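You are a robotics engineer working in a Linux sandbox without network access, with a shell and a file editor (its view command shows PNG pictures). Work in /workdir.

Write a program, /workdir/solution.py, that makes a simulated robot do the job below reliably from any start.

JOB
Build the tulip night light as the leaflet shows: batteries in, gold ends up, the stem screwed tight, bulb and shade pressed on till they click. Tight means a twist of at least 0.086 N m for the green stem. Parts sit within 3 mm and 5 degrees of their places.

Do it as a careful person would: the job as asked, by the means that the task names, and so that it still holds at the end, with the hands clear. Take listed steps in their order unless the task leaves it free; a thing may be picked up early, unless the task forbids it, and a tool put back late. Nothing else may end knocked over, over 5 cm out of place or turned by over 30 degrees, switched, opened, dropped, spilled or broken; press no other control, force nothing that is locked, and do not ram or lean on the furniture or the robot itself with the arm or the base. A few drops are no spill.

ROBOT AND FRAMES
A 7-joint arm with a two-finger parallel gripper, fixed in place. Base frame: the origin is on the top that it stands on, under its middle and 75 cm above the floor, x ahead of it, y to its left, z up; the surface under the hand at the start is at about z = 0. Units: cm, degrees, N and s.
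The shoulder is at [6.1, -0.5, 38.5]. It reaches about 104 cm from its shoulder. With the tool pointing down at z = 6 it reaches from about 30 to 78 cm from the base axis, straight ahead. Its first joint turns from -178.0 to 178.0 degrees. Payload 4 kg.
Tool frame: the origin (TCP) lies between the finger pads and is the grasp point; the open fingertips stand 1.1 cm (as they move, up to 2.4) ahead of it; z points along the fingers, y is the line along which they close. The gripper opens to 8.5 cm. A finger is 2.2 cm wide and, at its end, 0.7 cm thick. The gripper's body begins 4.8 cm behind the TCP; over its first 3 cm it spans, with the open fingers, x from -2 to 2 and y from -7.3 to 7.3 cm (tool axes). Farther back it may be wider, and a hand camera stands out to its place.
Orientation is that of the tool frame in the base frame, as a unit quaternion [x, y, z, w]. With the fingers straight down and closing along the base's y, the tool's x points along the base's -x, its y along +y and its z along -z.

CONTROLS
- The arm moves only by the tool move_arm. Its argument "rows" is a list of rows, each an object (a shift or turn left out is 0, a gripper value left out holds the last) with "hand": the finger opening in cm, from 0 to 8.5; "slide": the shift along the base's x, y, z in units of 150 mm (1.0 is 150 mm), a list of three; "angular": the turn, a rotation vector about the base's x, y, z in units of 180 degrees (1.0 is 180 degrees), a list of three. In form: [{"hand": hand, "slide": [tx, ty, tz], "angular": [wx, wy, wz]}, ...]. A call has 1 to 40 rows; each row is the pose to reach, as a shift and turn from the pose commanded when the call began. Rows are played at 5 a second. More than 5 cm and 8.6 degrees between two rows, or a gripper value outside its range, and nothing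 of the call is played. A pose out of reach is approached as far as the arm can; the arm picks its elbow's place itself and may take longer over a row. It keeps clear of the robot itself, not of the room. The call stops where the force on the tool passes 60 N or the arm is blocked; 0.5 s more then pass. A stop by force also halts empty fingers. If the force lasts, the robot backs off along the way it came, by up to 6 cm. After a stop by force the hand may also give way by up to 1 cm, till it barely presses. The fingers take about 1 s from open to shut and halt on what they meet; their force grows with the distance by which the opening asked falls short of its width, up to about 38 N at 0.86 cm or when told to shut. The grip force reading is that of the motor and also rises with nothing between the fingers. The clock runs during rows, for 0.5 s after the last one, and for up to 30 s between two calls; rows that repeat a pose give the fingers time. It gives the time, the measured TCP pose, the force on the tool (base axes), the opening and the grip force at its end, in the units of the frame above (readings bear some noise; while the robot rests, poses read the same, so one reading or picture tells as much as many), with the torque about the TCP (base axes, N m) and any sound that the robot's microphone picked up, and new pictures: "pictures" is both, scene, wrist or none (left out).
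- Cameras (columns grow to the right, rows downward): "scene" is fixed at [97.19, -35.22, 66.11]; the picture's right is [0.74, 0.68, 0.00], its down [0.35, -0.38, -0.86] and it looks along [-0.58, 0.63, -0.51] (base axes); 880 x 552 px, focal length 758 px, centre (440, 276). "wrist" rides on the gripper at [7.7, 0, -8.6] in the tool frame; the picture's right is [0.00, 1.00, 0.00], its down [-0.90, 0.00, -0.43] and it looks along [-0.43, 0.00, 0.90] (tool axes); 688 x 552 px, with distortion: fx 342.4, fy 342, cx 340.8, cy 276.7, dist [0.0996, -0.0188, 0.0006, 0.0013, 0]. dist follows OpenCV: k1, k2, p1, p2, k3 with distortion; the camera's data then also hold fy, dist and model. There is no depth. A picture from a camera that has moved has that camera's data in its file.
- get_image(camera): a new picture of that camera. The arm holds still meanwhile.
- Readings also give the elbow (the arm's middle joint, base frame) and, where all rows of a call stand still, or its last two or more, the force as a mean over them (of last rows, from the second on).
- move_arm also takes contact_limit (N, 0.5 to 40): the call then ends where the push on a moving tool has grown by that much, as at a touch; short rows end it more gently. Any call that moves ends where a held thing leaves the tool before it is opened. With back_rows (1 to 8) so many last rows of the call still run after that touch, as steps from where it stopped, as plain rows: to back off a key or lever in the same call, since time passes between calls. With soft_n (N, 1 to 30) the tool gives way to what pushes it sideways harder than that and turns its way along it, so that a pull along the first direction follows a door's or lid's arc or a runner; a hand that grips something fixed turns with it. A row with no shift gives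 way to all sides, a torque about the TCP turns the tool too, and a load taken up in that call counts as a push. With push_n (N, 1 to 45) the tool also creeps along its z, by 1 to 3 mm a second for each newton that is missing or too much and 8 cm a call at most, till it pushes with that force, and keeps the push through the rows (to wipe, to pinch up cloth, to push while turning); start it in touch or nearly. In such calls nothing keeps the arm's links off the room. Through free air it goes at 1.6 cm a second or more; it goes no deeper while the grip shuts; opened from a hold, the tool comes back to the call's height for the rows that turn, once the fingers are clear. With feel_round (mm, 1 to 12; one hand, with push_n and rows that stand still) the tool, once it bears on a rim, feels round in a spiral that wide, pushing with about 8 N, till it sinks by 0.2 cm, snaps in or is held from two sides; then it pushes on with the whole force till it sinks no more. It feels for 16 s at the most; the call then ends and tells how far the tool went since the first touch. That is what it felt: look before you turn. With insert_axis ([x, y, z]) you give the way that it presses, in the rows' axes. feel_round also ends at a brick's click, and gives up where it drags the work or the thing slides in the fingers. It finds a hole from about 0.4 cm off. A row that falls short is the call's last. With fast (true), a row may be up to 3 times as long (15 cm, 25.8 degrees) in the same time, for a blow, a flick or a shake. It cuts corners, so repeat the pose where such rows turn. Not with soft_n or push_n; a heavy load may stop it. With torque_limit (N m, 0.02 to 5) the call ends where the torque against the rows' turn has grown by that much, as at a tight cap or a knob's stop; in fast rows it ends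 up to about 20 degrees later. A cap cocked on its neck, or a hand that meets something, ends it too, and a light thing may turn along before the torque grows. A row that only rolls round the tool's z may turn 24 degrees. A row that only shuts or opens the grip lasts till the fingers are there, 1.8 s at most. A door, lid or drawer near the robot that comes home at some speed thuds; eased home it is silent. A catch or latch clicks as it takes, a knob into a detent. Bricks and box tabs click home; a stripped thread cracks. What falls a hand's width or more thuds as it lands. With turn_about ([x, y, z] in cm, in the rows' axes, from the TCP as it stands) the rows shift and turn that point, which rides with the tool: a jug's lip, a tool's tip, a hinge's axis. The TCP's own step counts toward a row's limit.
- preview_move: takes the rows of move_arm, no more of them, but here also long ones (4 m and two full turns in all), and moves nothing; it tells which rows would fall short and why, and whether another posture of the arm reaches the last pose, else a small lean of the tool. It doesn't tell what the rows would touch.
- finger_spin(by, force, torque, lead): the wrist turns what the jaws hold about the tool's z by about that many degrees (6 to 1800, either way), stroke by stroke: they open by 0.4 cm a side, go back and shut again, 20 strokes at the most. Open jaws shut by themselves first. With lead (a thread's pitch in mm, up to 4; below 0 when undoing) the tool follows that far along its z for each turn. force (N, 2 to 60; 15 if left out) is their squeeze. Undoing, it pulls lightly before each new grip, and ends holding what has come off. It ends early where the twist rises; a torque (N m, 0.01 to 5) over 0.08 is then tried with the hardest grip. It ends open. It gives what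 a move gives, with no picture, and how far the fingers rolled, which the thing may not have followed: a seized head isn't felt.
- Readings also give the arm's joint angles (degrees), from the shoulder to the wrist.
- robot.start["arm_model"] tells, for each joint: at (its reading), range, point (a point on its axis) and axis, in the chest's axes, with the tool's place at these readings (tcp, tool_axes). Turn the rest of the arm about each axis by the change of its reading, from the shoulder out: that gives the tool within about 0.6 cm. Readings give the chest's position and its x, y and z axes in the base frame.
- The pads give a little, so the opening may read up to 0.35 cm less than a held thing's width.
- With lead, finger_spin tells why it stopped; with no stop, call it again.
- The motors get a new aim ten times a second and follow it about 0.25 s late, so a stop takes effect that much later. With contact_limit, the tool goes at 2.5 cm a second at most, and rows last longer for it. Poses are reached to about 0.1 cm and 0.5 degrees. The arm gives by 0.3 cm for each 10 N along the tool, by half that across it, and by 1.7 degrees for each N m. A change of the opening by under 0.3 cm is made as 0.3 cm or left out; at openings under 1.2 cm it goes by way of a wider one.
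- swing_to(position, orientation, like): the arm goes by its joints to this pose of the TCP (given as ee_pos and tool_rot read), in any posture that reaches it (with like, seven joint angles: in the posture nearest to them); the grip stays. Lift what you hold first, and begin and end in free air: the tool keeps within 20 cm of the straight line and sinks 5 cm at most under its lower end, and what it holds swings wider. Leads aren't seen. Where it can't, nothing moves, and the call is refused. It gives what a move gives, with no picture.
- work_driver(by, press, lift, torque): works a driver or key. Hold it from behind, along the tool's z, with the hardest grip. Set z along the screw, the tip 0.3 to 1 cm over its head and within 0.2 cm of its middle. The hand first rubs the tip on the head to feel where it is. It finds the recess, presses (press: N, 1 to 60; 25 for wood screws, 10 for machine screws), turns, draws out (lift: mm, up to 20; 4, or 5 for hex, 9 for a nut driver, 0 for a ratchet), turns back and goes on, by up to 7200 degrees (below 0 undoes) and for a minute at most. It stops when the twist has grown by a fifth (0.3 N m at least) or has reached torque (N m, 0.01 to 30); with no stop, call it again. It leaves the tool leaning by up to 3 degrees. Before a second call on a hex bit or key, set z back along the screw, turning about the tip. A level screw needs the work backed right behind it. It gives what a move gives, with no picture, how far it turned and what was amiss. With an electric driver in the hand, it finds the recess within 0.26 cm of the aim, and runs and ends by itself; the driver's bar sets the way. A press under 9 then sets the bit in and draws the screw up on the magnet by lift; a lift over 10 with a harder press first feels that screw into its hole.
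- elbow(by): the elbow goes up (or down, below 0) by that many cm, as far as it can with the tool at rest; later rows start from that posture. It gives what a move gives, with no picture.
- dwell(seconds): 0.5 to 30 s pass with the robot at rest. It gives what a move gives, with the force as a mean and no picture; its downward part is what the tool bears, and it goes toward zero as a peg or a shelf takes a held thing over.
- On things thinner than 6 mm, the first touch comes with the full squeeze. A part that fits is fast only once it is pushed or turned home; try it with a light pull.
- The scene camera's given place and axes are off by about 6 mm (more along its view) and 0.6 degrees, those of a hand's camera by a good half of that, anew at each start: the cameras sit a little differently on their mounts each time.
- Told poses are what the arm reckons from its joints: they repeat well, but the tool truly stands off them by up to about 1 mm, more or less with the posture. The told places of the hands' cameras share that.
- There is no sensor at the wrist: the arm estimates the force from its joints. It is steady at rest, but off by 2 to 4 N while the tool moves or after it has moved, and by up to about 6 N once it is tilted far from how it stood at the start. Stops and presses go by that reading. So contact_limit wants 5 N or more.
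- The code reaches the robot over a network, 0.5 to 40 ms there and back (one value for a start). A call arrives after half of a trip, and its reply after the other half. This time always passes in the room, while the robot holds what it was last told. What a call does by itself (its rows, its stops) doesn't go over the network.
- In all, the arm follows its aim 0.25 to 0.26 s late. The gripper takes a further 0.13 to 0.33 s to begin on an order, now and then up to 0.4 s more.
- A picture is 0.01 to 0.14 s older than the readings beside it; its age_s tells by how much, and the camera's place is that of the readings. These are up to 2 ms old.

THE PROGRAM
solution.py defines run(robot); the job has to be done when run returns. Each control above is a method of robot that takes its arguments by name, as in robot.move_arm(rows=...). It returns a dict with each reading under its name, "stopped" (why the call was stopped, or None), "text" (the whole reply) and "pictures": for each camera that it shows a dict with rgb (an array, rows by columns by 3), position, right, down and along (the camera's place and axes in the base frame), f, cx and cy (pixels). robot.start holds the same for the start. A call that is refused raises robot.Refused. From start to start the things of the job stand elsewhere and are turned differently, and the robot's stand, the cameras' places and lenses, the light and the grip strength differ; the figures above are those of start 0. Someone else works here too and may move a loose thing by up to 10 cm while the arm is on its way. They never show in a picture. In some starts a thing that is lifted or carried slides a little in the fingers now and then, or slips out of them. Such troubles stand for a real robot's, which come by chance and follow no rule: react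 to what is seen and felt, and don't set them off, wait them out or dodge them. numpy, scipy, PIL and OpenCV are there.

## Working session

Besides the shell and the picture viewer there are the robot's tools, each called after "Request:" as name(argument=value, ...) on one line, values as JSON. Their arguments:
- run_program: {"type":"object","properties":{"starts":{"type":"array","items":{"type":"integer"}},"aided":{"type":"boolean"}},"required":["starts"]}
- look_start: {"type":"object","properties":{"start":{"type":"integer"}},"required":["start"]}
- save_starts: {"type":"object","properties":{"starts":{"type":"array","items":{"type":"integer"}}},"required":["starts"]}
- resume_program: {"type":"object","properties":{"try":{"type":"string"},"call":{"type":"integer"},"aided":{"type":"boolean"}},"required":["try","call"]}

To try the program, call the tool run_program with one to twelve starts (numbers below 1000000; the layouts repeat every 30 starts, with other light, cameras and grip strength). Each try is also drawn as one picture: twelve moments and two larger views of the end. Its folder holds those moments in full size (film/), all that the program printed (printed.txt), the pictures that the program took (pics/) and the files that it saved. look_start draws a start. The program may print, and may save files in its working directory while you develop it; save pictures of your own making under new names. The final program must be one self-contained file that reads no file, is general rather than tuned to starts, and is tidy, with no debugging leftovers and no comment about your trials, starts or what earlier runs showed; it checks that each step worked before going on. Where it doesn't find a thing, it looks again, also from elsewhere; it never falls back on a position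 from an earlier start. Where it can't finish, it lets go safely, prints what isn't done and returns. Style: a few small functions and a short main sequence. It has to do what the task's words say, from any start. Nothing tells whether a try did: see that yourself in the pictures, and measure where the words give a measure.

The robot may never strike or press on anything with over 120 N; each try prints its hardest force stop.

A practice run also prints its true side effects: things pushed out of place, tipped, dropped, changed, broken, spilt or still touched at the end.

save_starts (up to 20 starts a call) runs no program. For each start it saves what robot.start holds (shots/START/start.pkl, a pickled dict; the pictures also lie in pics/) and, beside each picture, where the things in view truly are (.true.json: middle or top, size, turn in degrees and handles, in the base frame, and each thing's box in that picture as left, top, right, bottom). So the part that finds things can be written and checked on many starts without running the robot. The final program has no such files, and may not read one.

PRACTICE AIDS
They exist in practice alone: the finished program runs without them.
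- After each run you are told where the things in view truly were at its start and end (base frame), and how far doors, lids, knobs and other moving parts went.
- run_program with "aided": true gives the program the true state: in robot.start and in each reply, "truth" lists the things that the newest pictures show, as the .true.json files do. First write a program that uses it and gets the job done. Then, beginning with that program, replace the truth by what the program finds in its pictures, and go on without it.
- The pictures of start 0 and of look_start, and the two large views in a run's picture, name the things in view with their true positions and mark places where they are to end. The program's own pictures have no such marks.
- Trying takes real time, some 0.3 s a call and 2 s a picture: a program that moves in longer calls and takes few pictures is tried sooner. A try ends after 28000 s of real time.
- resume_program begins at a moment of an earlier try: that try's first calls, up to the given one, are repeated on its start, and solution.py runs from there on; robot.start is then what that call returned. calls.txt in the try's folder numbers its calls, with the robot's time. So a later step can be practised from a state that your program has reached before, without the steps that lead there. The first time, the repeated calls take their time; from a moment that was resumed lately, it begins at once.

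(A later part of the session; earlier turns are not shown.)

Request:
run_program(starts=[726,728,733,734,736,737,739,743,745,746,749,723])

```text
start 726: the program ran to its end; ended at 675 s after 273 calls; force stops 0; side effects: none; picture: runs/032_start726/film.png
truly, at the start (base frame, cm): cream lamp pot middle [56.9, -24.8, 5.5], turned -44.0 degrees; blue battery middle [49.3, -28.3, 3.1], turned 139.0 degrees; blue battery middle [46.1, 10.2, 3.1], turned -14.0 degrees; brown battery cover middle [50.3, 3.4, 2.3], turned -46.0 degrees; green leaf ring middle [58.0, -4.5, 3.8], turned -178.0 degrees; green stem middle [61.6, -41.9, 5.6], turned 157.0 degrees; white bulb middle [52.8, -13.1, 2.1], turned -45.0 degrees; purple tulip shade middle [79.1, -22.6, 3.3], turned -168.0 degrees; cream trolley middle [22.1, 39.8, 38.2], turned -45.0 degrees; battery stand middle [40.9, -5.7, 1.5], turned -46.0 degrees; night light leaflet middle [73.8, 8.8, 13.3], turned -45.0 degrees; toy panda middle [53.4, 37.1, 5.0], turned -45.0 degrees
truly, at the end (base frame, cm): cream lamp pot middle [57.1, -24.8, 5.5], turned -45.0 degrees; brown battery cover middle [57.1, -24.7, 7.5], turned -60.0 degrees; green leaf ring middle [57.1, -24.8, 14.2], turned 135.0 degrees; green stem middle [57.1, -24.8, 14.2], turned 143.0 degrees; purple tulip shade middle [57.1, -24.8, 21.4], turned 173.0 degrees; brown work mat middle [55.6, -15.1, 0.3], turned -46.0 degrees
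truly, parts that move: top white drawer unit drawer slides from 0 (shut) to 475 (open) mm: 0 at the start, 0 to 0 on the way, 0 at the end; second white drawer unit drawer slides from 0 (shut) to 475 (open) mm: -0 at the start, -0 to -0 on the way, -0 at the end; trolley castor turns from 0 (shut) to 360 (open) degrees: 0 at the start, 0 to 0 on the way, 0 at the end; trolley wheel turns from 0 (shut) to 360 (open) degrees: 0 at the start, 0 to 0 on the way, 0 at the end; trolley castor turns from 0 (shut) to 360 (open) degrees: 0 at the start, 0 to 0 on the way, 0 at the end; trolley castor turns from 0 (shut) to 360 (open) degrees: 0 at the start, 0 to 0 on the way, 0 at the end; third white drawer unit drawer slides from 0 (shut) to 475 (open) mm: 0 at the start, 0 to 0 on the way, 0 at the end
The night light is built.

start 728: the program ran to its end; ended at 796 s after 322 calls; force stops 0; side effects: none; picture: runs/032_start728/film.png
truly, at the start (base frame, cm): cream lamp pot middle [60.2, -21.6, 5.5], turned 160.0 degrees; blue battery middle [49.9, -24.8, 3.1], turned -143.0 degrees; blue battery middle [52.4, -32.5, 3.1], turned -178.0 degrees; brown battery cover middle [53.4, -2.1, 2.3], turned 145.0 degrees; green leaf ring middle [66.3, -12.0, 3.8], turned 129.0 degrees; green stem middle [65.0, -45.9, 5.6], turned 85.0 degrees; white bulb middle [60.2, -35.9, 2.1], turned 127.0 degrees; purple tulip shade middle [86.9, -46.3, 2.3], turned 162.0 degrees; battery stand middle [47.0, -11.0, 1.5], turned -45.0 degrees; brown work mat middle [61.9, -20.2, 0.3], turned -45.0 degrees
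truly, at the end (base frame, cm): cream lamp pot middle [60.3, -21.8, 5.5], turned 160.0 degrees; brown battery cover middle [60.4, -21.8, 7.5], turned 138.0 degrees; green leaf ring middle [60.4, -21.8, 14.2], turned 161.0 degrees; green stem middle [60.3, -21.8, 14.2], turned 96.0 degrees; purple tulip shade middle [60.3, -21.8, 21.4], turned 16.0 degrees; brown work mat middle [61.9, -20.2, 0.3], turned -45.0 degrees; night light leaflet middle [83.1, -1.8, 13.3], turned -45.0 degrees; battery stand middle [47.0, -11.0, 1.5], turned -45.0 degrees
truly, parts that move: top white drawer unit drawer slides from 0 (shut) to 475 (open) mm: 0 at the start, 0 to 0 on the way, 0 at the end; trolley castor turns from 0 (shut) to 360 (open) degrees: 0 at the start, 0 to 0 on the way, 0 at the end; trolley wheel turns from 0 (shut) to 360 (open) degrees: 0 at the start, 0 to 0 on the way, 0 at the end
The night light is built.

start 733: the program ran to its end; ended at 883 s after 354 calls; force stops 0; side effects: none; picture: runs/032_start733/film.png
truly, at the start (base frame, cm): cream lamp pot middle [52.3, -13.2, 5.5], turned 82.0 degrees; blue battery middle [29.2, 11.4, 2.5], turned 158.0 degrees; blue battery middle [37.0, 16.9, 0.7], turned 44.0 degrees; brown battery cover middle [48.0, 4.0, 2.3], turned 31.0 degrees; green leaf ring middle [59.0, -32.6, 3.8], turned 41.0 degrees; green stem middle [67.7, -15.1, 5.6], turned -169.0 degrees; white bulb middle [64.1, -20.1, 2.1], turned 74.0 degrees; purple tulip shade middle [80.4, -26.9, 2.7], turned 42.0 degrees; night light leaflet middle [72.5, 8.8, 13.3], turned -45.0 degrees; battery stand middle [36.4, -0.4, 1.5], turned -45.0 degrees; brown work mat middle [51.3, -9.5, 0.3], turned -45.0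 degrees; toy panda middle [53.4, 37.1, 5.0], turned -45.0 degrees; green toy stand middle [53.0, 36.7, 0.9], turned -42.0 degrees; cream trolley middle [22.1, 39.8, 38.2], turned -45.0 degrees; yellow toy chick middle [47.5, 40.4, 2.5], turned -35.0 degrees
truly, at the end (base frame, cm): cream lamp pot middle [52.3, -13.3, 5.5], turned 82.0 degrees; brown battery cover middle [52.2, -13.3, 7.5], turned 57.0 degrees; green leaf ring middle [52.2, -13.3, 14.2], turned -101.0 degrees; green stem middle [52.3, -13.3, 14.2], turned -146.0 degrees; purple tulip shade middle [52.3, -13.3, 21.4], turned 14.0 degrees; brown work mat middle [51.3, -9.6, 0.3], turned -45.0 degrees; night light leaflet middle [72.5, 8.8, 13.3], turned -45.0 degrees; battery stand middle [36.4, -0.4, 1.5], turned -45.0 degrees
truly, parts that move: trolley castor turns from 0 (shut) to 360 (open) degrees: 0 at the start, 0 to 0 on the way, 0 at the end; trolley wheel turns from 0 (shut) to 360 (open) degrees: 0 at the start, 0 to 0 on the way, 0 at the end; trolley castor turns from 0 (shut) to 360 (open) degrees: 0 at the start, 0 to 0 on the way, 0 at the end; trolley wheel turns from 0 (shut) to 360 (open) degrees: 0 at the start, 0 to 0 on the way, 0 at the end; trolley wheel turns from 0 (shut) to 360 (open) degrees: 0 at the start, 0 to 0 on the way, 0 at the end; trolley castor turns from 0 (shut) to 360 (open) degrees: 0 at the start, 0 to 0 on the way, 0 at the end; trolley castor turns from 0 (shut) to 360 (open) degrees: 0 at the start, 0 to 0 on the way, 0 at the end; trolley wheel turns from 0 (shut) to 360 (open) degrees: 0 at the start, 0 to 0 on the way, 0 at the end
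The night light is built.

start 734: the program ran to its end; ended at 729 s after 304 calls; force stops 0; side effects: none; picture: runs/032_start734/film.png
truly, at the start (base frame, cm): cream lamp pot middle [60.4, -16.5, 5.5], turned 107.0 degrees; blue battery middle [30.3, 3.4, 2.5], turned -23.0 degrees; blue battery middle [36.8, -14.4, 3.1], turned 163.0 degrees; brown battery cover middle [51.4, 5.5, 2.3], turned 134.0 degrees; green leaf ring middle [46.0, -18.8, 3.8], turned 143.0 degrees; green stem middle [38.5, -10.5, 5.6], turned -143.0 degrees; white bulb middle [70.9, -30.4, 2.1], turned 57.0 degrees; purple tulip shade middle [90.8, -28.5, 2.2], turned 108.0 degrees; toy panda middle [56.9, 33.6, 5.0], turned -45.0 degrees; cream trolley middle [25.7, 36.3, 38.2], turned -45.0 degrees; night light leaflet middle [76.1, 6.3, 13.3], turned -45.0 degrees; green toy stand middle [56.5, 33.2, 0.9], turned -42.0 degrees; yellow toy chick middle [51.0, 36.9, 2.5], turned -35.0 degrees; battery stand middle [40.0, -3.9, 1.5], turned -45.0 degrees; trolley castor middle [44.4, 42.0, 2.8], turned to 0.0 degrees (shut 0.0, open 360.0); trolley wheel middle [44.0, 41.7, 1.5], turned to 0.0 degrees (shut 0.0, open 360.0)
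truly, at the end (base frame, cm): cream lamp pot middle [60.4, -16.6, 5.5], turned 106.0 degrees; brown battery cover middle [60.4, -16.6, 7.5], turned 114.0 degrees; green leaf ring middle [60.4, -16.6, 14.2], turned 104.0 degrees; green stem middle [60.4, -16.6, 14.2], turned -130.0 degrees; white bulb middle [60.4, -16.6, 19.7], turned 9.0 degrees; purple tulip shade middle [60.4, -16.6, 21.4], turned -135.0 degrees; brown work mat middle [54.8, -13.1, 0.3], turned -45.0 degrees; night light leaflet middle [76.1, 6.3, 13.3], turned -45.0 degrees
truly, parts that move: trolley castor turns from 0 (shut) to 360 (open) degrees: 0 at the start, 0 to 0 on the way, 0 at the end; trolley wheel turns from 0 (shut) to 360 (open) degrees: 0 at the start, 0 to 0 on the way, 0 at the end; trolley wheel turns from 0 (shut) to 360 (open) degrees: 0 at the start, 0 to 0 on the way, 0 at the end; trolley wheel turns from 0 (shut) to 360 (open) degrees: 0 at the start, 0 to 0 on the way, 0 at the end
The night light is built.

start 736: the program ran to its end; ended at 902 s after 383 calls; force stops 0; side effects: none; picture: runs/032_start736/film.png
truly, at the start (base frame, cm): cream lamp pot middle [59.8, -7.7, 5.5], turned 39.0 degrees; blue battery middle [76.1, -14.4, 3.1], turned -44.0 degrees; blue battery middle [35.8, 1.0, 2.5], turned -136.0 degrees; brown battery cover middle [41.5, -19.0, 2.3], turned 102.0 degrees; green leaf ring middle [88.2, -26.1, 3.8], turned -60.0 degrees; green stem middle [59.5, -27.8, 5.6], turned 37.0 degrees; white bulb middle [64.0, -23.3, 2.1], turned 158.0 degrees; purple tulip shade middle [48.7, -48.3, 2.2], turned 87.0 degrees; brown work mat middle [61.9, -20.2, 0.3], turned -45.0 degrees; night light leaflet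 middle [83.1, -1.8, 13.3], turned -45.0 degrees; battery stand middle [47.0, -11.0, 1.5], turned -45.0 degrees
truly, at the end (base frame, cm): cream lamp pot middle [59.8, -7.7, 5.5], turned 39.0 degrees; brown battery cover middle [59.9, -7.7, 7.5], turned 61.0 degrees; green leaf ring middle [59.9, -7.7, 14.2], turned 29.0 degrees; green stem middle [59.8, -7.7, 14.2], turned 78.0 degrees; white bulb middle [59.8, -7.7, 19.7], turned -179.0 degrees; purple tulip shade middle [59.8, -7.7, 21.4], turned 52.0 degrees; night light leaflet middle [83.1, -1.8, 13.3], turned -45.0 degrees; brown work mat middle [61.9, -20.1, 0.3], turned -45.0 degrees; battery stand middle [47.0, -11.0, 1.5], turned -45.0 degrees
truly, parts that move: top white drawer unit drawer slides from 0 (shut) to 475 (open) mm: 0 at the start, 0 to 0 on the way, 0 at the end; trolley castor turns from 0 (shut) to 360 (open) degrees: 0 at the start, 0 to 0 on the way, 0 at the end; trolley wheel turns from 0 (shut) to 360 (open) degrees: 0 at the start, 0 to 0 on the way, 0 at the end; trolley castor turns from 0 (shut) to 360 (open) degrees: 0 at the start, 0 to 0 on the way, 0 at the end; trolley castor turns from 0 (shut) to 360 (open) degrees: 0 at the start, 0 to 0 on the way, 0 at the end; trolley wheel turns from 0 (shut) to 360 (open) degrees: 0 at the start, 0 to 0 on the way, 0 at the end; trolley wheel turns from 0 (shut) to 360 (open) degrees: 0 at the start, 0 to 0 on the way, 0 at the end; second white drawer unit drawer slides from 0 (shut) to 475 (open) mm: -0 at the start, -0 to -0 on the way, -0 at the end
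the fingers missed the cover
The night light is built.

start 737: the program ran to its end; ended at 766 s after 325 calls; force stops 0; side effects: none; picture: runs/032_start737/film.png
truly, at the start (base frame, cm): cream lamp pot middle [62.9, -16.2, 5.5], turned -9.0 degrees; blue battery middle [63.2, -29.7, 3.1], turned 139.0 degrees; blue battery middle [52.8, -32.6, 3.1], turned 132.0 degrees; brown battery cover middle [48.9, 3.0, 2.3], turned 43.0 degrees; green leaf ring middle [54.2, -23.9, 3.8], turned 168.0 degrees; green stem middle [57.8, -32.7, 5.6], turned 56.0 degrees; white bulb middle [77.2, -26.8, 2.1], turned 80.0 degrees; purple tulip shade middle [52.5, -48.1, 2.7], turned 93.0 degrees; battery stand middle [47.0, -10.9, 1.5], turned -45.0 degrees
truly, at the end (base frame, cm): cream lamp pot middle [63.0, -16.4, 5.5], turned -15.0 degrees; brown battery cover middle [63.0, -16.4, 7.5], turned 11.0 degrees; green leaf ring middle [63.0, -16.4, 14.2], turned 169.0 degrees; green stem middle [63.0, -16.4, 14.2], turned 74.0 degrees; purple tulip shade middle [63.0, -16.4, 21.4], turned 0.0 degrees; brown work mat middle [61.9, -20.1, 0.3], turned -45.0 degrees; night light leaflet middle [83.1, -1.8, 13.3], turned -45.0 degrees; battery stand middle [47.0, -10.9, 1.5], turned -45.0 degrees
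truly, parts that move: top white drawer unit drawer slides from 0 (shut) to 475 (open) mm: 0 at the start, 0 to 0 on the way, 0 at the end; second white drawer unit drawer slides from 0 (shut) to 475 (open) mm: -0 at the start, -0 to -0 on the way, -0 at the end; trolley castor turns from 0 (shut) to 360 (open) degrees: 0 at the start, 0 to 0 on the way, 0 at the end; trolley wheel turns from 0 (shut) to 360 (open) degrees: 0 at the start, 0 to 0 on the way, 0 at the end; third white drawer unit drawer slides from 0 (shut) to 475 (open) mm: 0 at the start, 0 to 0 on the way, 0 at the end; trolley castor turns from 0 (shut) to 360 (open) degrees: 0 at the start, 0 to 0 on the way, 0 at the end; trolley castor turns from 0 (shut) to 360 (open) degrees: 0 at the start, 0 to 0 on the way, 0 at the end; trolley wheel turns from 0 (shut) to 360 (open) degrees: 0 at the start, 0 to 0 on the way, 0 at the end
The night light is built.

start 739: the program ran to its end; ended at 668 s after 271 calls; force stops 0; side effects: none; picture: runs/032_start739/film.png
truly, at the start (base frame, cm): cream lamp pot middle [55.0, -40.0, 5.3], turned -115.0 degrees; blue battery middle [32.2, -6.5, 3.1], turned -163.0 degrees; blue battery middle [34.9, -12.9, 3.1], turned 62.0 degrees; brown battery cover middle [49.5, -22.0, 2.3], turned -165.0 degrees; green leaf ring middle [69.1, -34.8, 3.8], turned 99.0 degrees; green stem middle [54.2, -7.7, 5.6], turned -121.0 degrees; white bulb middle [73.8, -22.3, 2.1], turned 83.0 degrees; purple tulip shade middle [60.1, -27.1, 3.3], turned 148.0 degrees
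truly, at the end (base frame, cm): cream lamp pot middle [64.4, -14.9, 5.4], turned -115.0 degrees; brown battery cover middle [64.3, -14.8, 7.5], turned 155.0 degrees; green leaf ring middle [64.3, -14.8, 14.2], turned 65.0 degrees; green stem middle [64.4, -14.9, 14.2], turned -84.0 degrees; purple tulip shade middle [64.4, -14.9, 21.4], turned -161.0 degrees; brown work mat middle [58.3, -16.6, 0.3], turned -45.0 degrees; night light leaflet middle [78.2, 4.1, 13.3], turned -45.0 degrees; battery stand middle [43.5, -7.4, 1.5], turned -45.0 degrees
truly, parts that move: trolley castor turns from 0 (shut) to 360 (open) degrees: 0 at the start, 0 to 0 on the way, 0 at the end; trolley wheel turns from 0 (shut) to 360 (open) degrees: 0 at the start, 0 to 0 on the way, 0 at the end; trolley castor turns from 0 (shut) to 360 (open) degrees: 0 at the start, 0 to 0 on the way, 0 at the end; trolley wheel turns from 0 (shut) to 360 (open) degrees: 0 at the start, 0 to 0 on the way, 0 at the end; trolley castor turns from 0 (shut) to 360 (open) degrees: 0 at the start, 0 to 0 on the way, 0 at the end; trolley wheel turns from 0 (shut) to 360 (open) degrees: 0 at the start, 0 to 0 on the way, 0 at the end
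The night light is built.

start 743: the program ran to its end; ended at 793 s after 319 calls; force stops 0; side effects: none; picture: runs/032_start743/film.png
truly, at the start (base frame, cm): cream lamp pot middle [54.6, -3.5, 5.5], turned -104.0 degrees; blue battery middle [53.0, 7.8, 3.1], turned 168.0 degrees; blue battery middle [35.7, 9.6, 3.1], turned 88.0 degrees; brown battery cover middle [40.4, 16.0, 2.3], turned 14.0 degrees; green leaf ring middle [43.4, -17.8, 3.8], turned -155.0 degrees; green stem middle [76.5, -20.8, 5.6], turned -178.0 degrees; white bulb middle [71.3, -12.8, 2.1], turned 84.0 degrees; purple tulip shade middle [60.1, -23.2, 3.3], turned -35.0 degrees; toy panda middle [53.4, 37.1, 5.0], turned -45.0 degrees; green toy stand middle [52.9, 36.7, 0.9], turned -42.0 degrees; yellow toy chick middle [47.5, 40.5, 2.5], turned -35.0 degrees; cream trolley middle [22.1, 39.8, 38.2], turned -45.0 degrees; trolley castor middle [40.8, 45.5, 2.8], turned to 0.0 degrees (shut 0.0, open 360.0); trolley wheel middle [40.5, 45.2, 1.5], turned to 0.0 degrees (shut 0.0, open 360.0); night light leaflet middle [73.8, 8.0, 13.3], turned -45.0 degrees; purple toy tulip middle [47.6, 47.4, 2.0], turned -36.0 degrees
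truly, at the end (base frame, cm): cream lamp pot middle [54.7, -3.6, 5.5], turned -104.0 degrees; brown battery cover middle [54.6, -3.7, 7.5], turned -16.0 degrees; green leaf ring middle [54.7, -3.7, 14.2], turned -112.0 degrees; green stem middle [54.7, -3.6, 14.2], turned 172.0 degrees; white bulb middle [54.7, -3.6, 19.7], turned -140.0 degrees; purple tulip shade middle [54.7, -3.6, 21.4], turned -3.0 degrees; night light leaflet middle [73.8, 8.0, 13.3], turned -45.0 degrees; brown work mat middle [49.7, -11.7, 0.3], turned -47.0 degrees; battery stand middle [35.1, -2.0, 1.5], turned -47.0 degrees
truly, parts that move: trolley castor turns from 0 (shut) to 360 (open) degrees: 0 at the start, 0 to 0 on the way, 0 at the end; trolley wheel turns from 0 (shut) to 360 (open) degrees: 0 at the start, 0 to 0 on the way, 0 at the end; trolley castor turns from 0 (shut) to 360 (open) degrees: 0 at the start, 0 to 0 on the way, 0 at the end; trolley castor turns from 0 (shut) to 360 (open) degrees: 0 at the start, 0 to 0 on the way, 0 at the end; trolley wheel turns from 0 (shut) to 360 (open) degrees: 0 at the start, 0 to 0 on the way, 0 at the end; trolley wheel turns from 0 (shut) to 360 (open) degrees: 0 at the start, 0 to 0 on the way, 0 at the end
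The night light is built.

start 745: the program ran to its end; ended at 692 s after 279 calls; force stops 0; side effects: none; picture: runs/032_start745/film.png
truly, at the start (base frame, cm): cream lamp pot middle [56.6, -3.9, 5.5], turned -51.0 degrees; blue battery middle [59.5, -14.5, 3.1], turned -163.0 degrees; blue battery middle [40.0, -10.0, 3.1], turned -115.0 degrees; brown battery cover middle [39.0, 10.8, 2.3], turned 124.0 degrees; green leaf ring middle [52.1, -21.7, 3.8], turned 173.0 degrees; green stem middle [47.9, 0.3, 5.6], turned 142.0 degrees; white bulb middle [72.0, -14.4, 2.1], turned 26.0 degrees; purple tulip shade middle [70.5, -40.7, 2.3], turned 173.0 degrees; brown work mat middle [48.1, -9.4, 0.3], turned -48.0 degrees; night light leaflet middle [80.7, 1.2, 13.3], turned -45.0 degrees; battery stand middle [33.8, 0.7, 1.5], turned -48.0 degrees
truly, at the end (base frame, cm): cream lamp pot middle [56.6, -3.9, 5.5], turned -51.0 degrees; brown battery cover middle [56.5, -3.8, 7.5], turned 119.0 degrees; green leaf ring middle [56.5, -3.9, 14.2], turned 134.0 degrees; green stem middle [56.6, -3.9, 14.2], turned 150.0 degrees; purple tulip shade middle [56.6, -3.9, 21.4], turned 87.0 degrees; night light leaflet middle [80.7, 1.2, 13.3], turned -45.0 degrees; brown work mat middle [48.1, -9.4, 0.3], turned -48.0 degrees
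truly, parts that move: trolley castor turns from 0 (shut) to 360 (open) degrees: 0 at the start, 0 to 0 on the way, 0 at the end; trolley wheel turns from 0 (shut) to 360 (open) degrees: 0 at the start, 0 to 0 on the way, 0 at the end; trolley castor turns from 0 (shut) to 360 (open) degrees: 0 at the start, 0 to 0 on the way, 0 at the end; trolley castor turns from 0 (shut) to 360 (open) degrees: 0 at the start, 0 to 0 on the way, 0 at the end; top white drawer unit drawer slides from 0 (shut) to 475 (open) mm: 0 at the start, 0 to 0 on the way, 0 at the end; trolley wheel turns from 0 (shut) to 360 (open) degrees: 0 at the start, 0 to 0 on the way, 0 at the end; trolley wheel turns from 0 (shut) to 360 (open) degrees: 0 at the start, 0 to 0 on the way, 0 at the end
The night light is built.

start 746: the program ran to its end; ended at 889 s after 378 calls; force stops 0; side effects: none; picture: runs/032_start746/film.png
truly, at the start (base frame, cm): cream lamp pot middle [61.5, -13.8, 5.5], turned -95.0 degrees; blue battery middle [50.8, -22.5, 3.1], turned -83.0 degrees; blue battery middle [39.9, -6.9, 3.1], turned 37.0 degrees; brown battery cover middle [48.5, 2.2, 2.3], turned 154.0 degrees; green leaf ring middle [57.1, -33.6, 3.8], turned -86.0 degrees; green stem middle [90.3, -36.9, 1.7], turned 57.0 degrees; white bulb middle [67.5, -40.4, 2.1], turned -5.0 degrees; purple tulip shade middle [78.7, -20.6, 3.3], turned 32.0 degrees
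truly, at the end (base frame, cm): cream lamp pot middle [61.7, -14.1, 5.5], turned -95.0 degrees; brown battery cover middle [61.7, -14.2, 7.5], turned 92.0 degrees; green leaf ring middle [61.8, -14.1, 14.2], turned -96.0 degrees; green stem middle [61.7, -14.1, 14.2], turned 161.0 degrees; purple tulip shade middle [61.7, -14.1, 21.4], turned -4.0 degrees; night light leaflet middle [79.5, 1.8, 13.3], turned -45.0 degrees; brown work mat middle [61.2, -19.8, 0.3], turned -44.0 degrees; battery stand middle [46.2, -10.8, 1.5], turned -44.0 degrees
truly, parts that move: top white drawer unit drawer slides from 0 (shut) to 475 (open) mm: 0 at the start, 0 to 0 on the way, 0 at the end; trolley castor turns from 0 (shut) to 360 (open) degrees: 0 at the start, 0 to 0 on the way, 0 at the end; trolley wheel turns from 0 (shut) to 360 (open) degrees: 0 at the start, 0 to 0 on the way, 0 at the end; second white drawer unit drawer slides from 0 (shut) to 475 (open) mm: -0 at the start, -0 to -0 on the way, -0 at the end; third white drawer unit drawer slides from 0 (shut) to 475 (open) mm: 0 at the start, 0 to 0 on the way, 0 at the end
The night light is built.

start 749: the program ran to its end; ended at 1052 s after 457 calls; force stops 0; side effects: none; picture: runs/032_start749/film.png
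truly, at the start (base frame, cm): cream lamp pot middle [44.6, -22.2, 5.5], turned -174.0 degrees; blue battery middle [29.1, -4.7, 3.1], turned -102.0 degrees; blue battery middle [50.6, -15.8, 3.1], turned 5.0 degrees; brown battery cover middle [32.4, 12.1, 2.1], turned 150.0 degrees; green leaf ring middle [70.6, -13.8, 3.8], turned -173.0 degrees; green stem middle [83.8, -24.1, 1.0], turned -137.0 degrees; white bulb middle [62.9, 0.2, 2.1], turned -82.0 degrees; purple tulip shade middle [33.4, -13.8, 3.3], turned 16.0 degrees; brown work mat middle [51.3, -9.5, 0.3], turned -45.0 degrees; battery stand middle [36.4, -0.3, 1.5], turned -45.0 degrees; night light leaflet middle [72.5, 8.8, 13.3], turned -45.0 degrees
truly, at the end (base frame, cm): cream lamp pot middle [44.5, -22.2, 5.5], turned -175.0 degrees; brown battery cover middle [44.5, -22.2, 7.5], turned 88.0 degrees; green leaf ring middle [44.5, -22.2, 14.2], turned 5.0 degrees; green stem middle [44.5, -22.2, 14.2], turned -38.0 degrees; white bulb middle [44.5, -22.2, 19.7], turned 29.0 degrees; purple tulip shade middle [44.5, -22.2, 21.4], turned -6.0 degrees; brown work mat middle [51.3, -9.5, 0.3], turned -45.0 degrees
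truly, parts that move: trolley castor turns from 0 (shut) to 360 (open) degrees: 0 at the start, 0 to 0 on the way, 0 at the end; trolley wheel turns from 0 (shut) to 360 (open) degrees: 0 at the start, 0 to 0 on the way, 0 at the end; trolley castor turns from 0 (shut) to 360 (open) degrees: 0 at the start, 0 to 0 on the way, 0 at the end; trolley castor turns from 0 (shut) to 360 (open) degrees: 0 at the start, 0 to 0 on the way, 0 at the end; trolley wheel turns from 0 (shut) to 360 (open) degrees: 0 at the start, 0 to 0 on the way, 0 at the end; trolley wheel turns from 0 (shut) to 360 (open) degrees: 0 at the start, 0 to 0 on the way, 0 at the end
the arm stopped on its way: stopped in row 4: the held thing left the tool; the commanded pose is now the measured one
the stem slipped out of the fingers
the arm stopped on its way: stopped in row 8: the held thing left the tool; the commanded pose is now the measured one
the stem slipped out of the fingers
The night light is built.

start 723: the program ran to its end; ended at 646 s after 271 calls; force stops 0; side effects: none; picture: runs/032_start723/film.png
truly, at the start (base frame, cm): cream lamp pot middle [29.9, 40.6, 5.5], turned 76.0 degrees; blue battery middle [41.4, 32.5, 3.1], turned -55.0 degrees; blue battery middle [41.4, 35.7, 3.1], turned 92.0 degrees; brown battery cover middle [36.6, 16.1, 2.3], turned 138.0 degrees; green leaf ring middle [69.2, 30.2, 3.8], turned -170.0 degrees; green stem middle [51.9, 28.6, 5.6], turned 95.0 degrees; white bulb middle [56.8, 19.4, 2.1], turned -14.0 degrees; purple tulip shade middle [46.9, 0.5, 2.3], turned 114.0 degrees; brown work mat middle [48.0, 29.5, 0.3], turned 0.0 degrees; battery stand middle [31.0, 25.5, 1.5], turned 0.0 degrees; night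 light leaflet middle [43.7, 58.2, 13.3], turned 0.0 degrees
truly, at the end (base frame, cm): cream lamp pot middle [29.9, 40.6, 5.5], turned 76.0 degrees; brown battery cover middle [29.9, 40.7, 7.5], turned -146.0 degrees; green leaf ring middle [29.8, 40.7, 14.2], turned -107.0 degrees; green stem middle [29.9, 40.6, 14.2], turned 146.0 degrees; white bulb middle [29.9, 40.6, 19.7], turned -10.0 degrees; purple tulip shade middle [29.9, 40.6, 21.4], turned -157.0 degrees; night light leaflet middle [43.7, 58.2, 13.3], turned 0.0 degrees; battery stand middle [31.0, 25.5, 1.5], turned 0.0 degrees; cream trolley middle [-7.5, 43.8, 38.2], turned 0.0 degrees; brown work mat middle [48.0, 29.5, 0.3], turned 0.0 degrees; toy panda middle [16.5, 64.0, 5.0], turned 0.0 degrees
truly, parts that move: trolley castor turns from 0 (shut) to 360 (open) degrees: 0 at the start, 0 to 0 on the way, 0 at the end; trolley castor turns from 0 (shut) to 360 (open) degrees: 0 at the start, 0 to 0 on the way, 0 at the end; trolley castor turns from 0 (shut) to 360 (open) degrees: 0 at the start, 0 to 0 on the way, 0 at the end; trolley wheel turns from 0 (shut) to 360 (open) degrees: 0 at the start, 0 to 0 on the way, 0 at the end; trolley wheel turns from 0 (shut) to 360 (open) degrees: 0 at the start, 0 to 0 on the way, 0 at the end; trolley wheel turns from 0 (shut) to 360 (open) degrees: 0 at the start, 0 to 0 on the way, 0 at the end
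The night light is built.
```

```bash
cd /workdir && cat src/*.py | diff -q - solution.py; wc -l solution.py; python3 -c "import ast;ast.parse(open('solution.py').read());print('parses')"; grep -n -i -E "truth|open\(|pickle|imwrite|\.save\(|start [0-9]|trial|debug" solution.py; ls runs | tail -14; cat runs/032_start749/printed.txt; cat dev/build.sh
```

```text
1431 solution.py
parses
031_start6
031_start7
032_start723
032_start726
032_start728
032_start733
032_start734
032_start736
032_start737
032_start739
032_start743
032_start745
032_start746
032_start749
the arm stopped on its way: stopped in row 4: the held thing left the tool; the commanded pose is now the measured one
the stem slipped out of the fingers
the arm stopped on its way: stopped in row 8: the held thing left the tool; the commanded pose is now the measured one
the stem slipped out of the fingers
The night light is built.
#!/bin/bash
# build.sh [dev main file]: concatenates the parts into solution.py
cd /workdir
if [ -n "$1" ]; then cat src/*.py dev/proxy.py "$@" > solution.py; else cat src/*.py > solution.py; fi
python3 -m py_compile solution.py && wc -l solution.py
```

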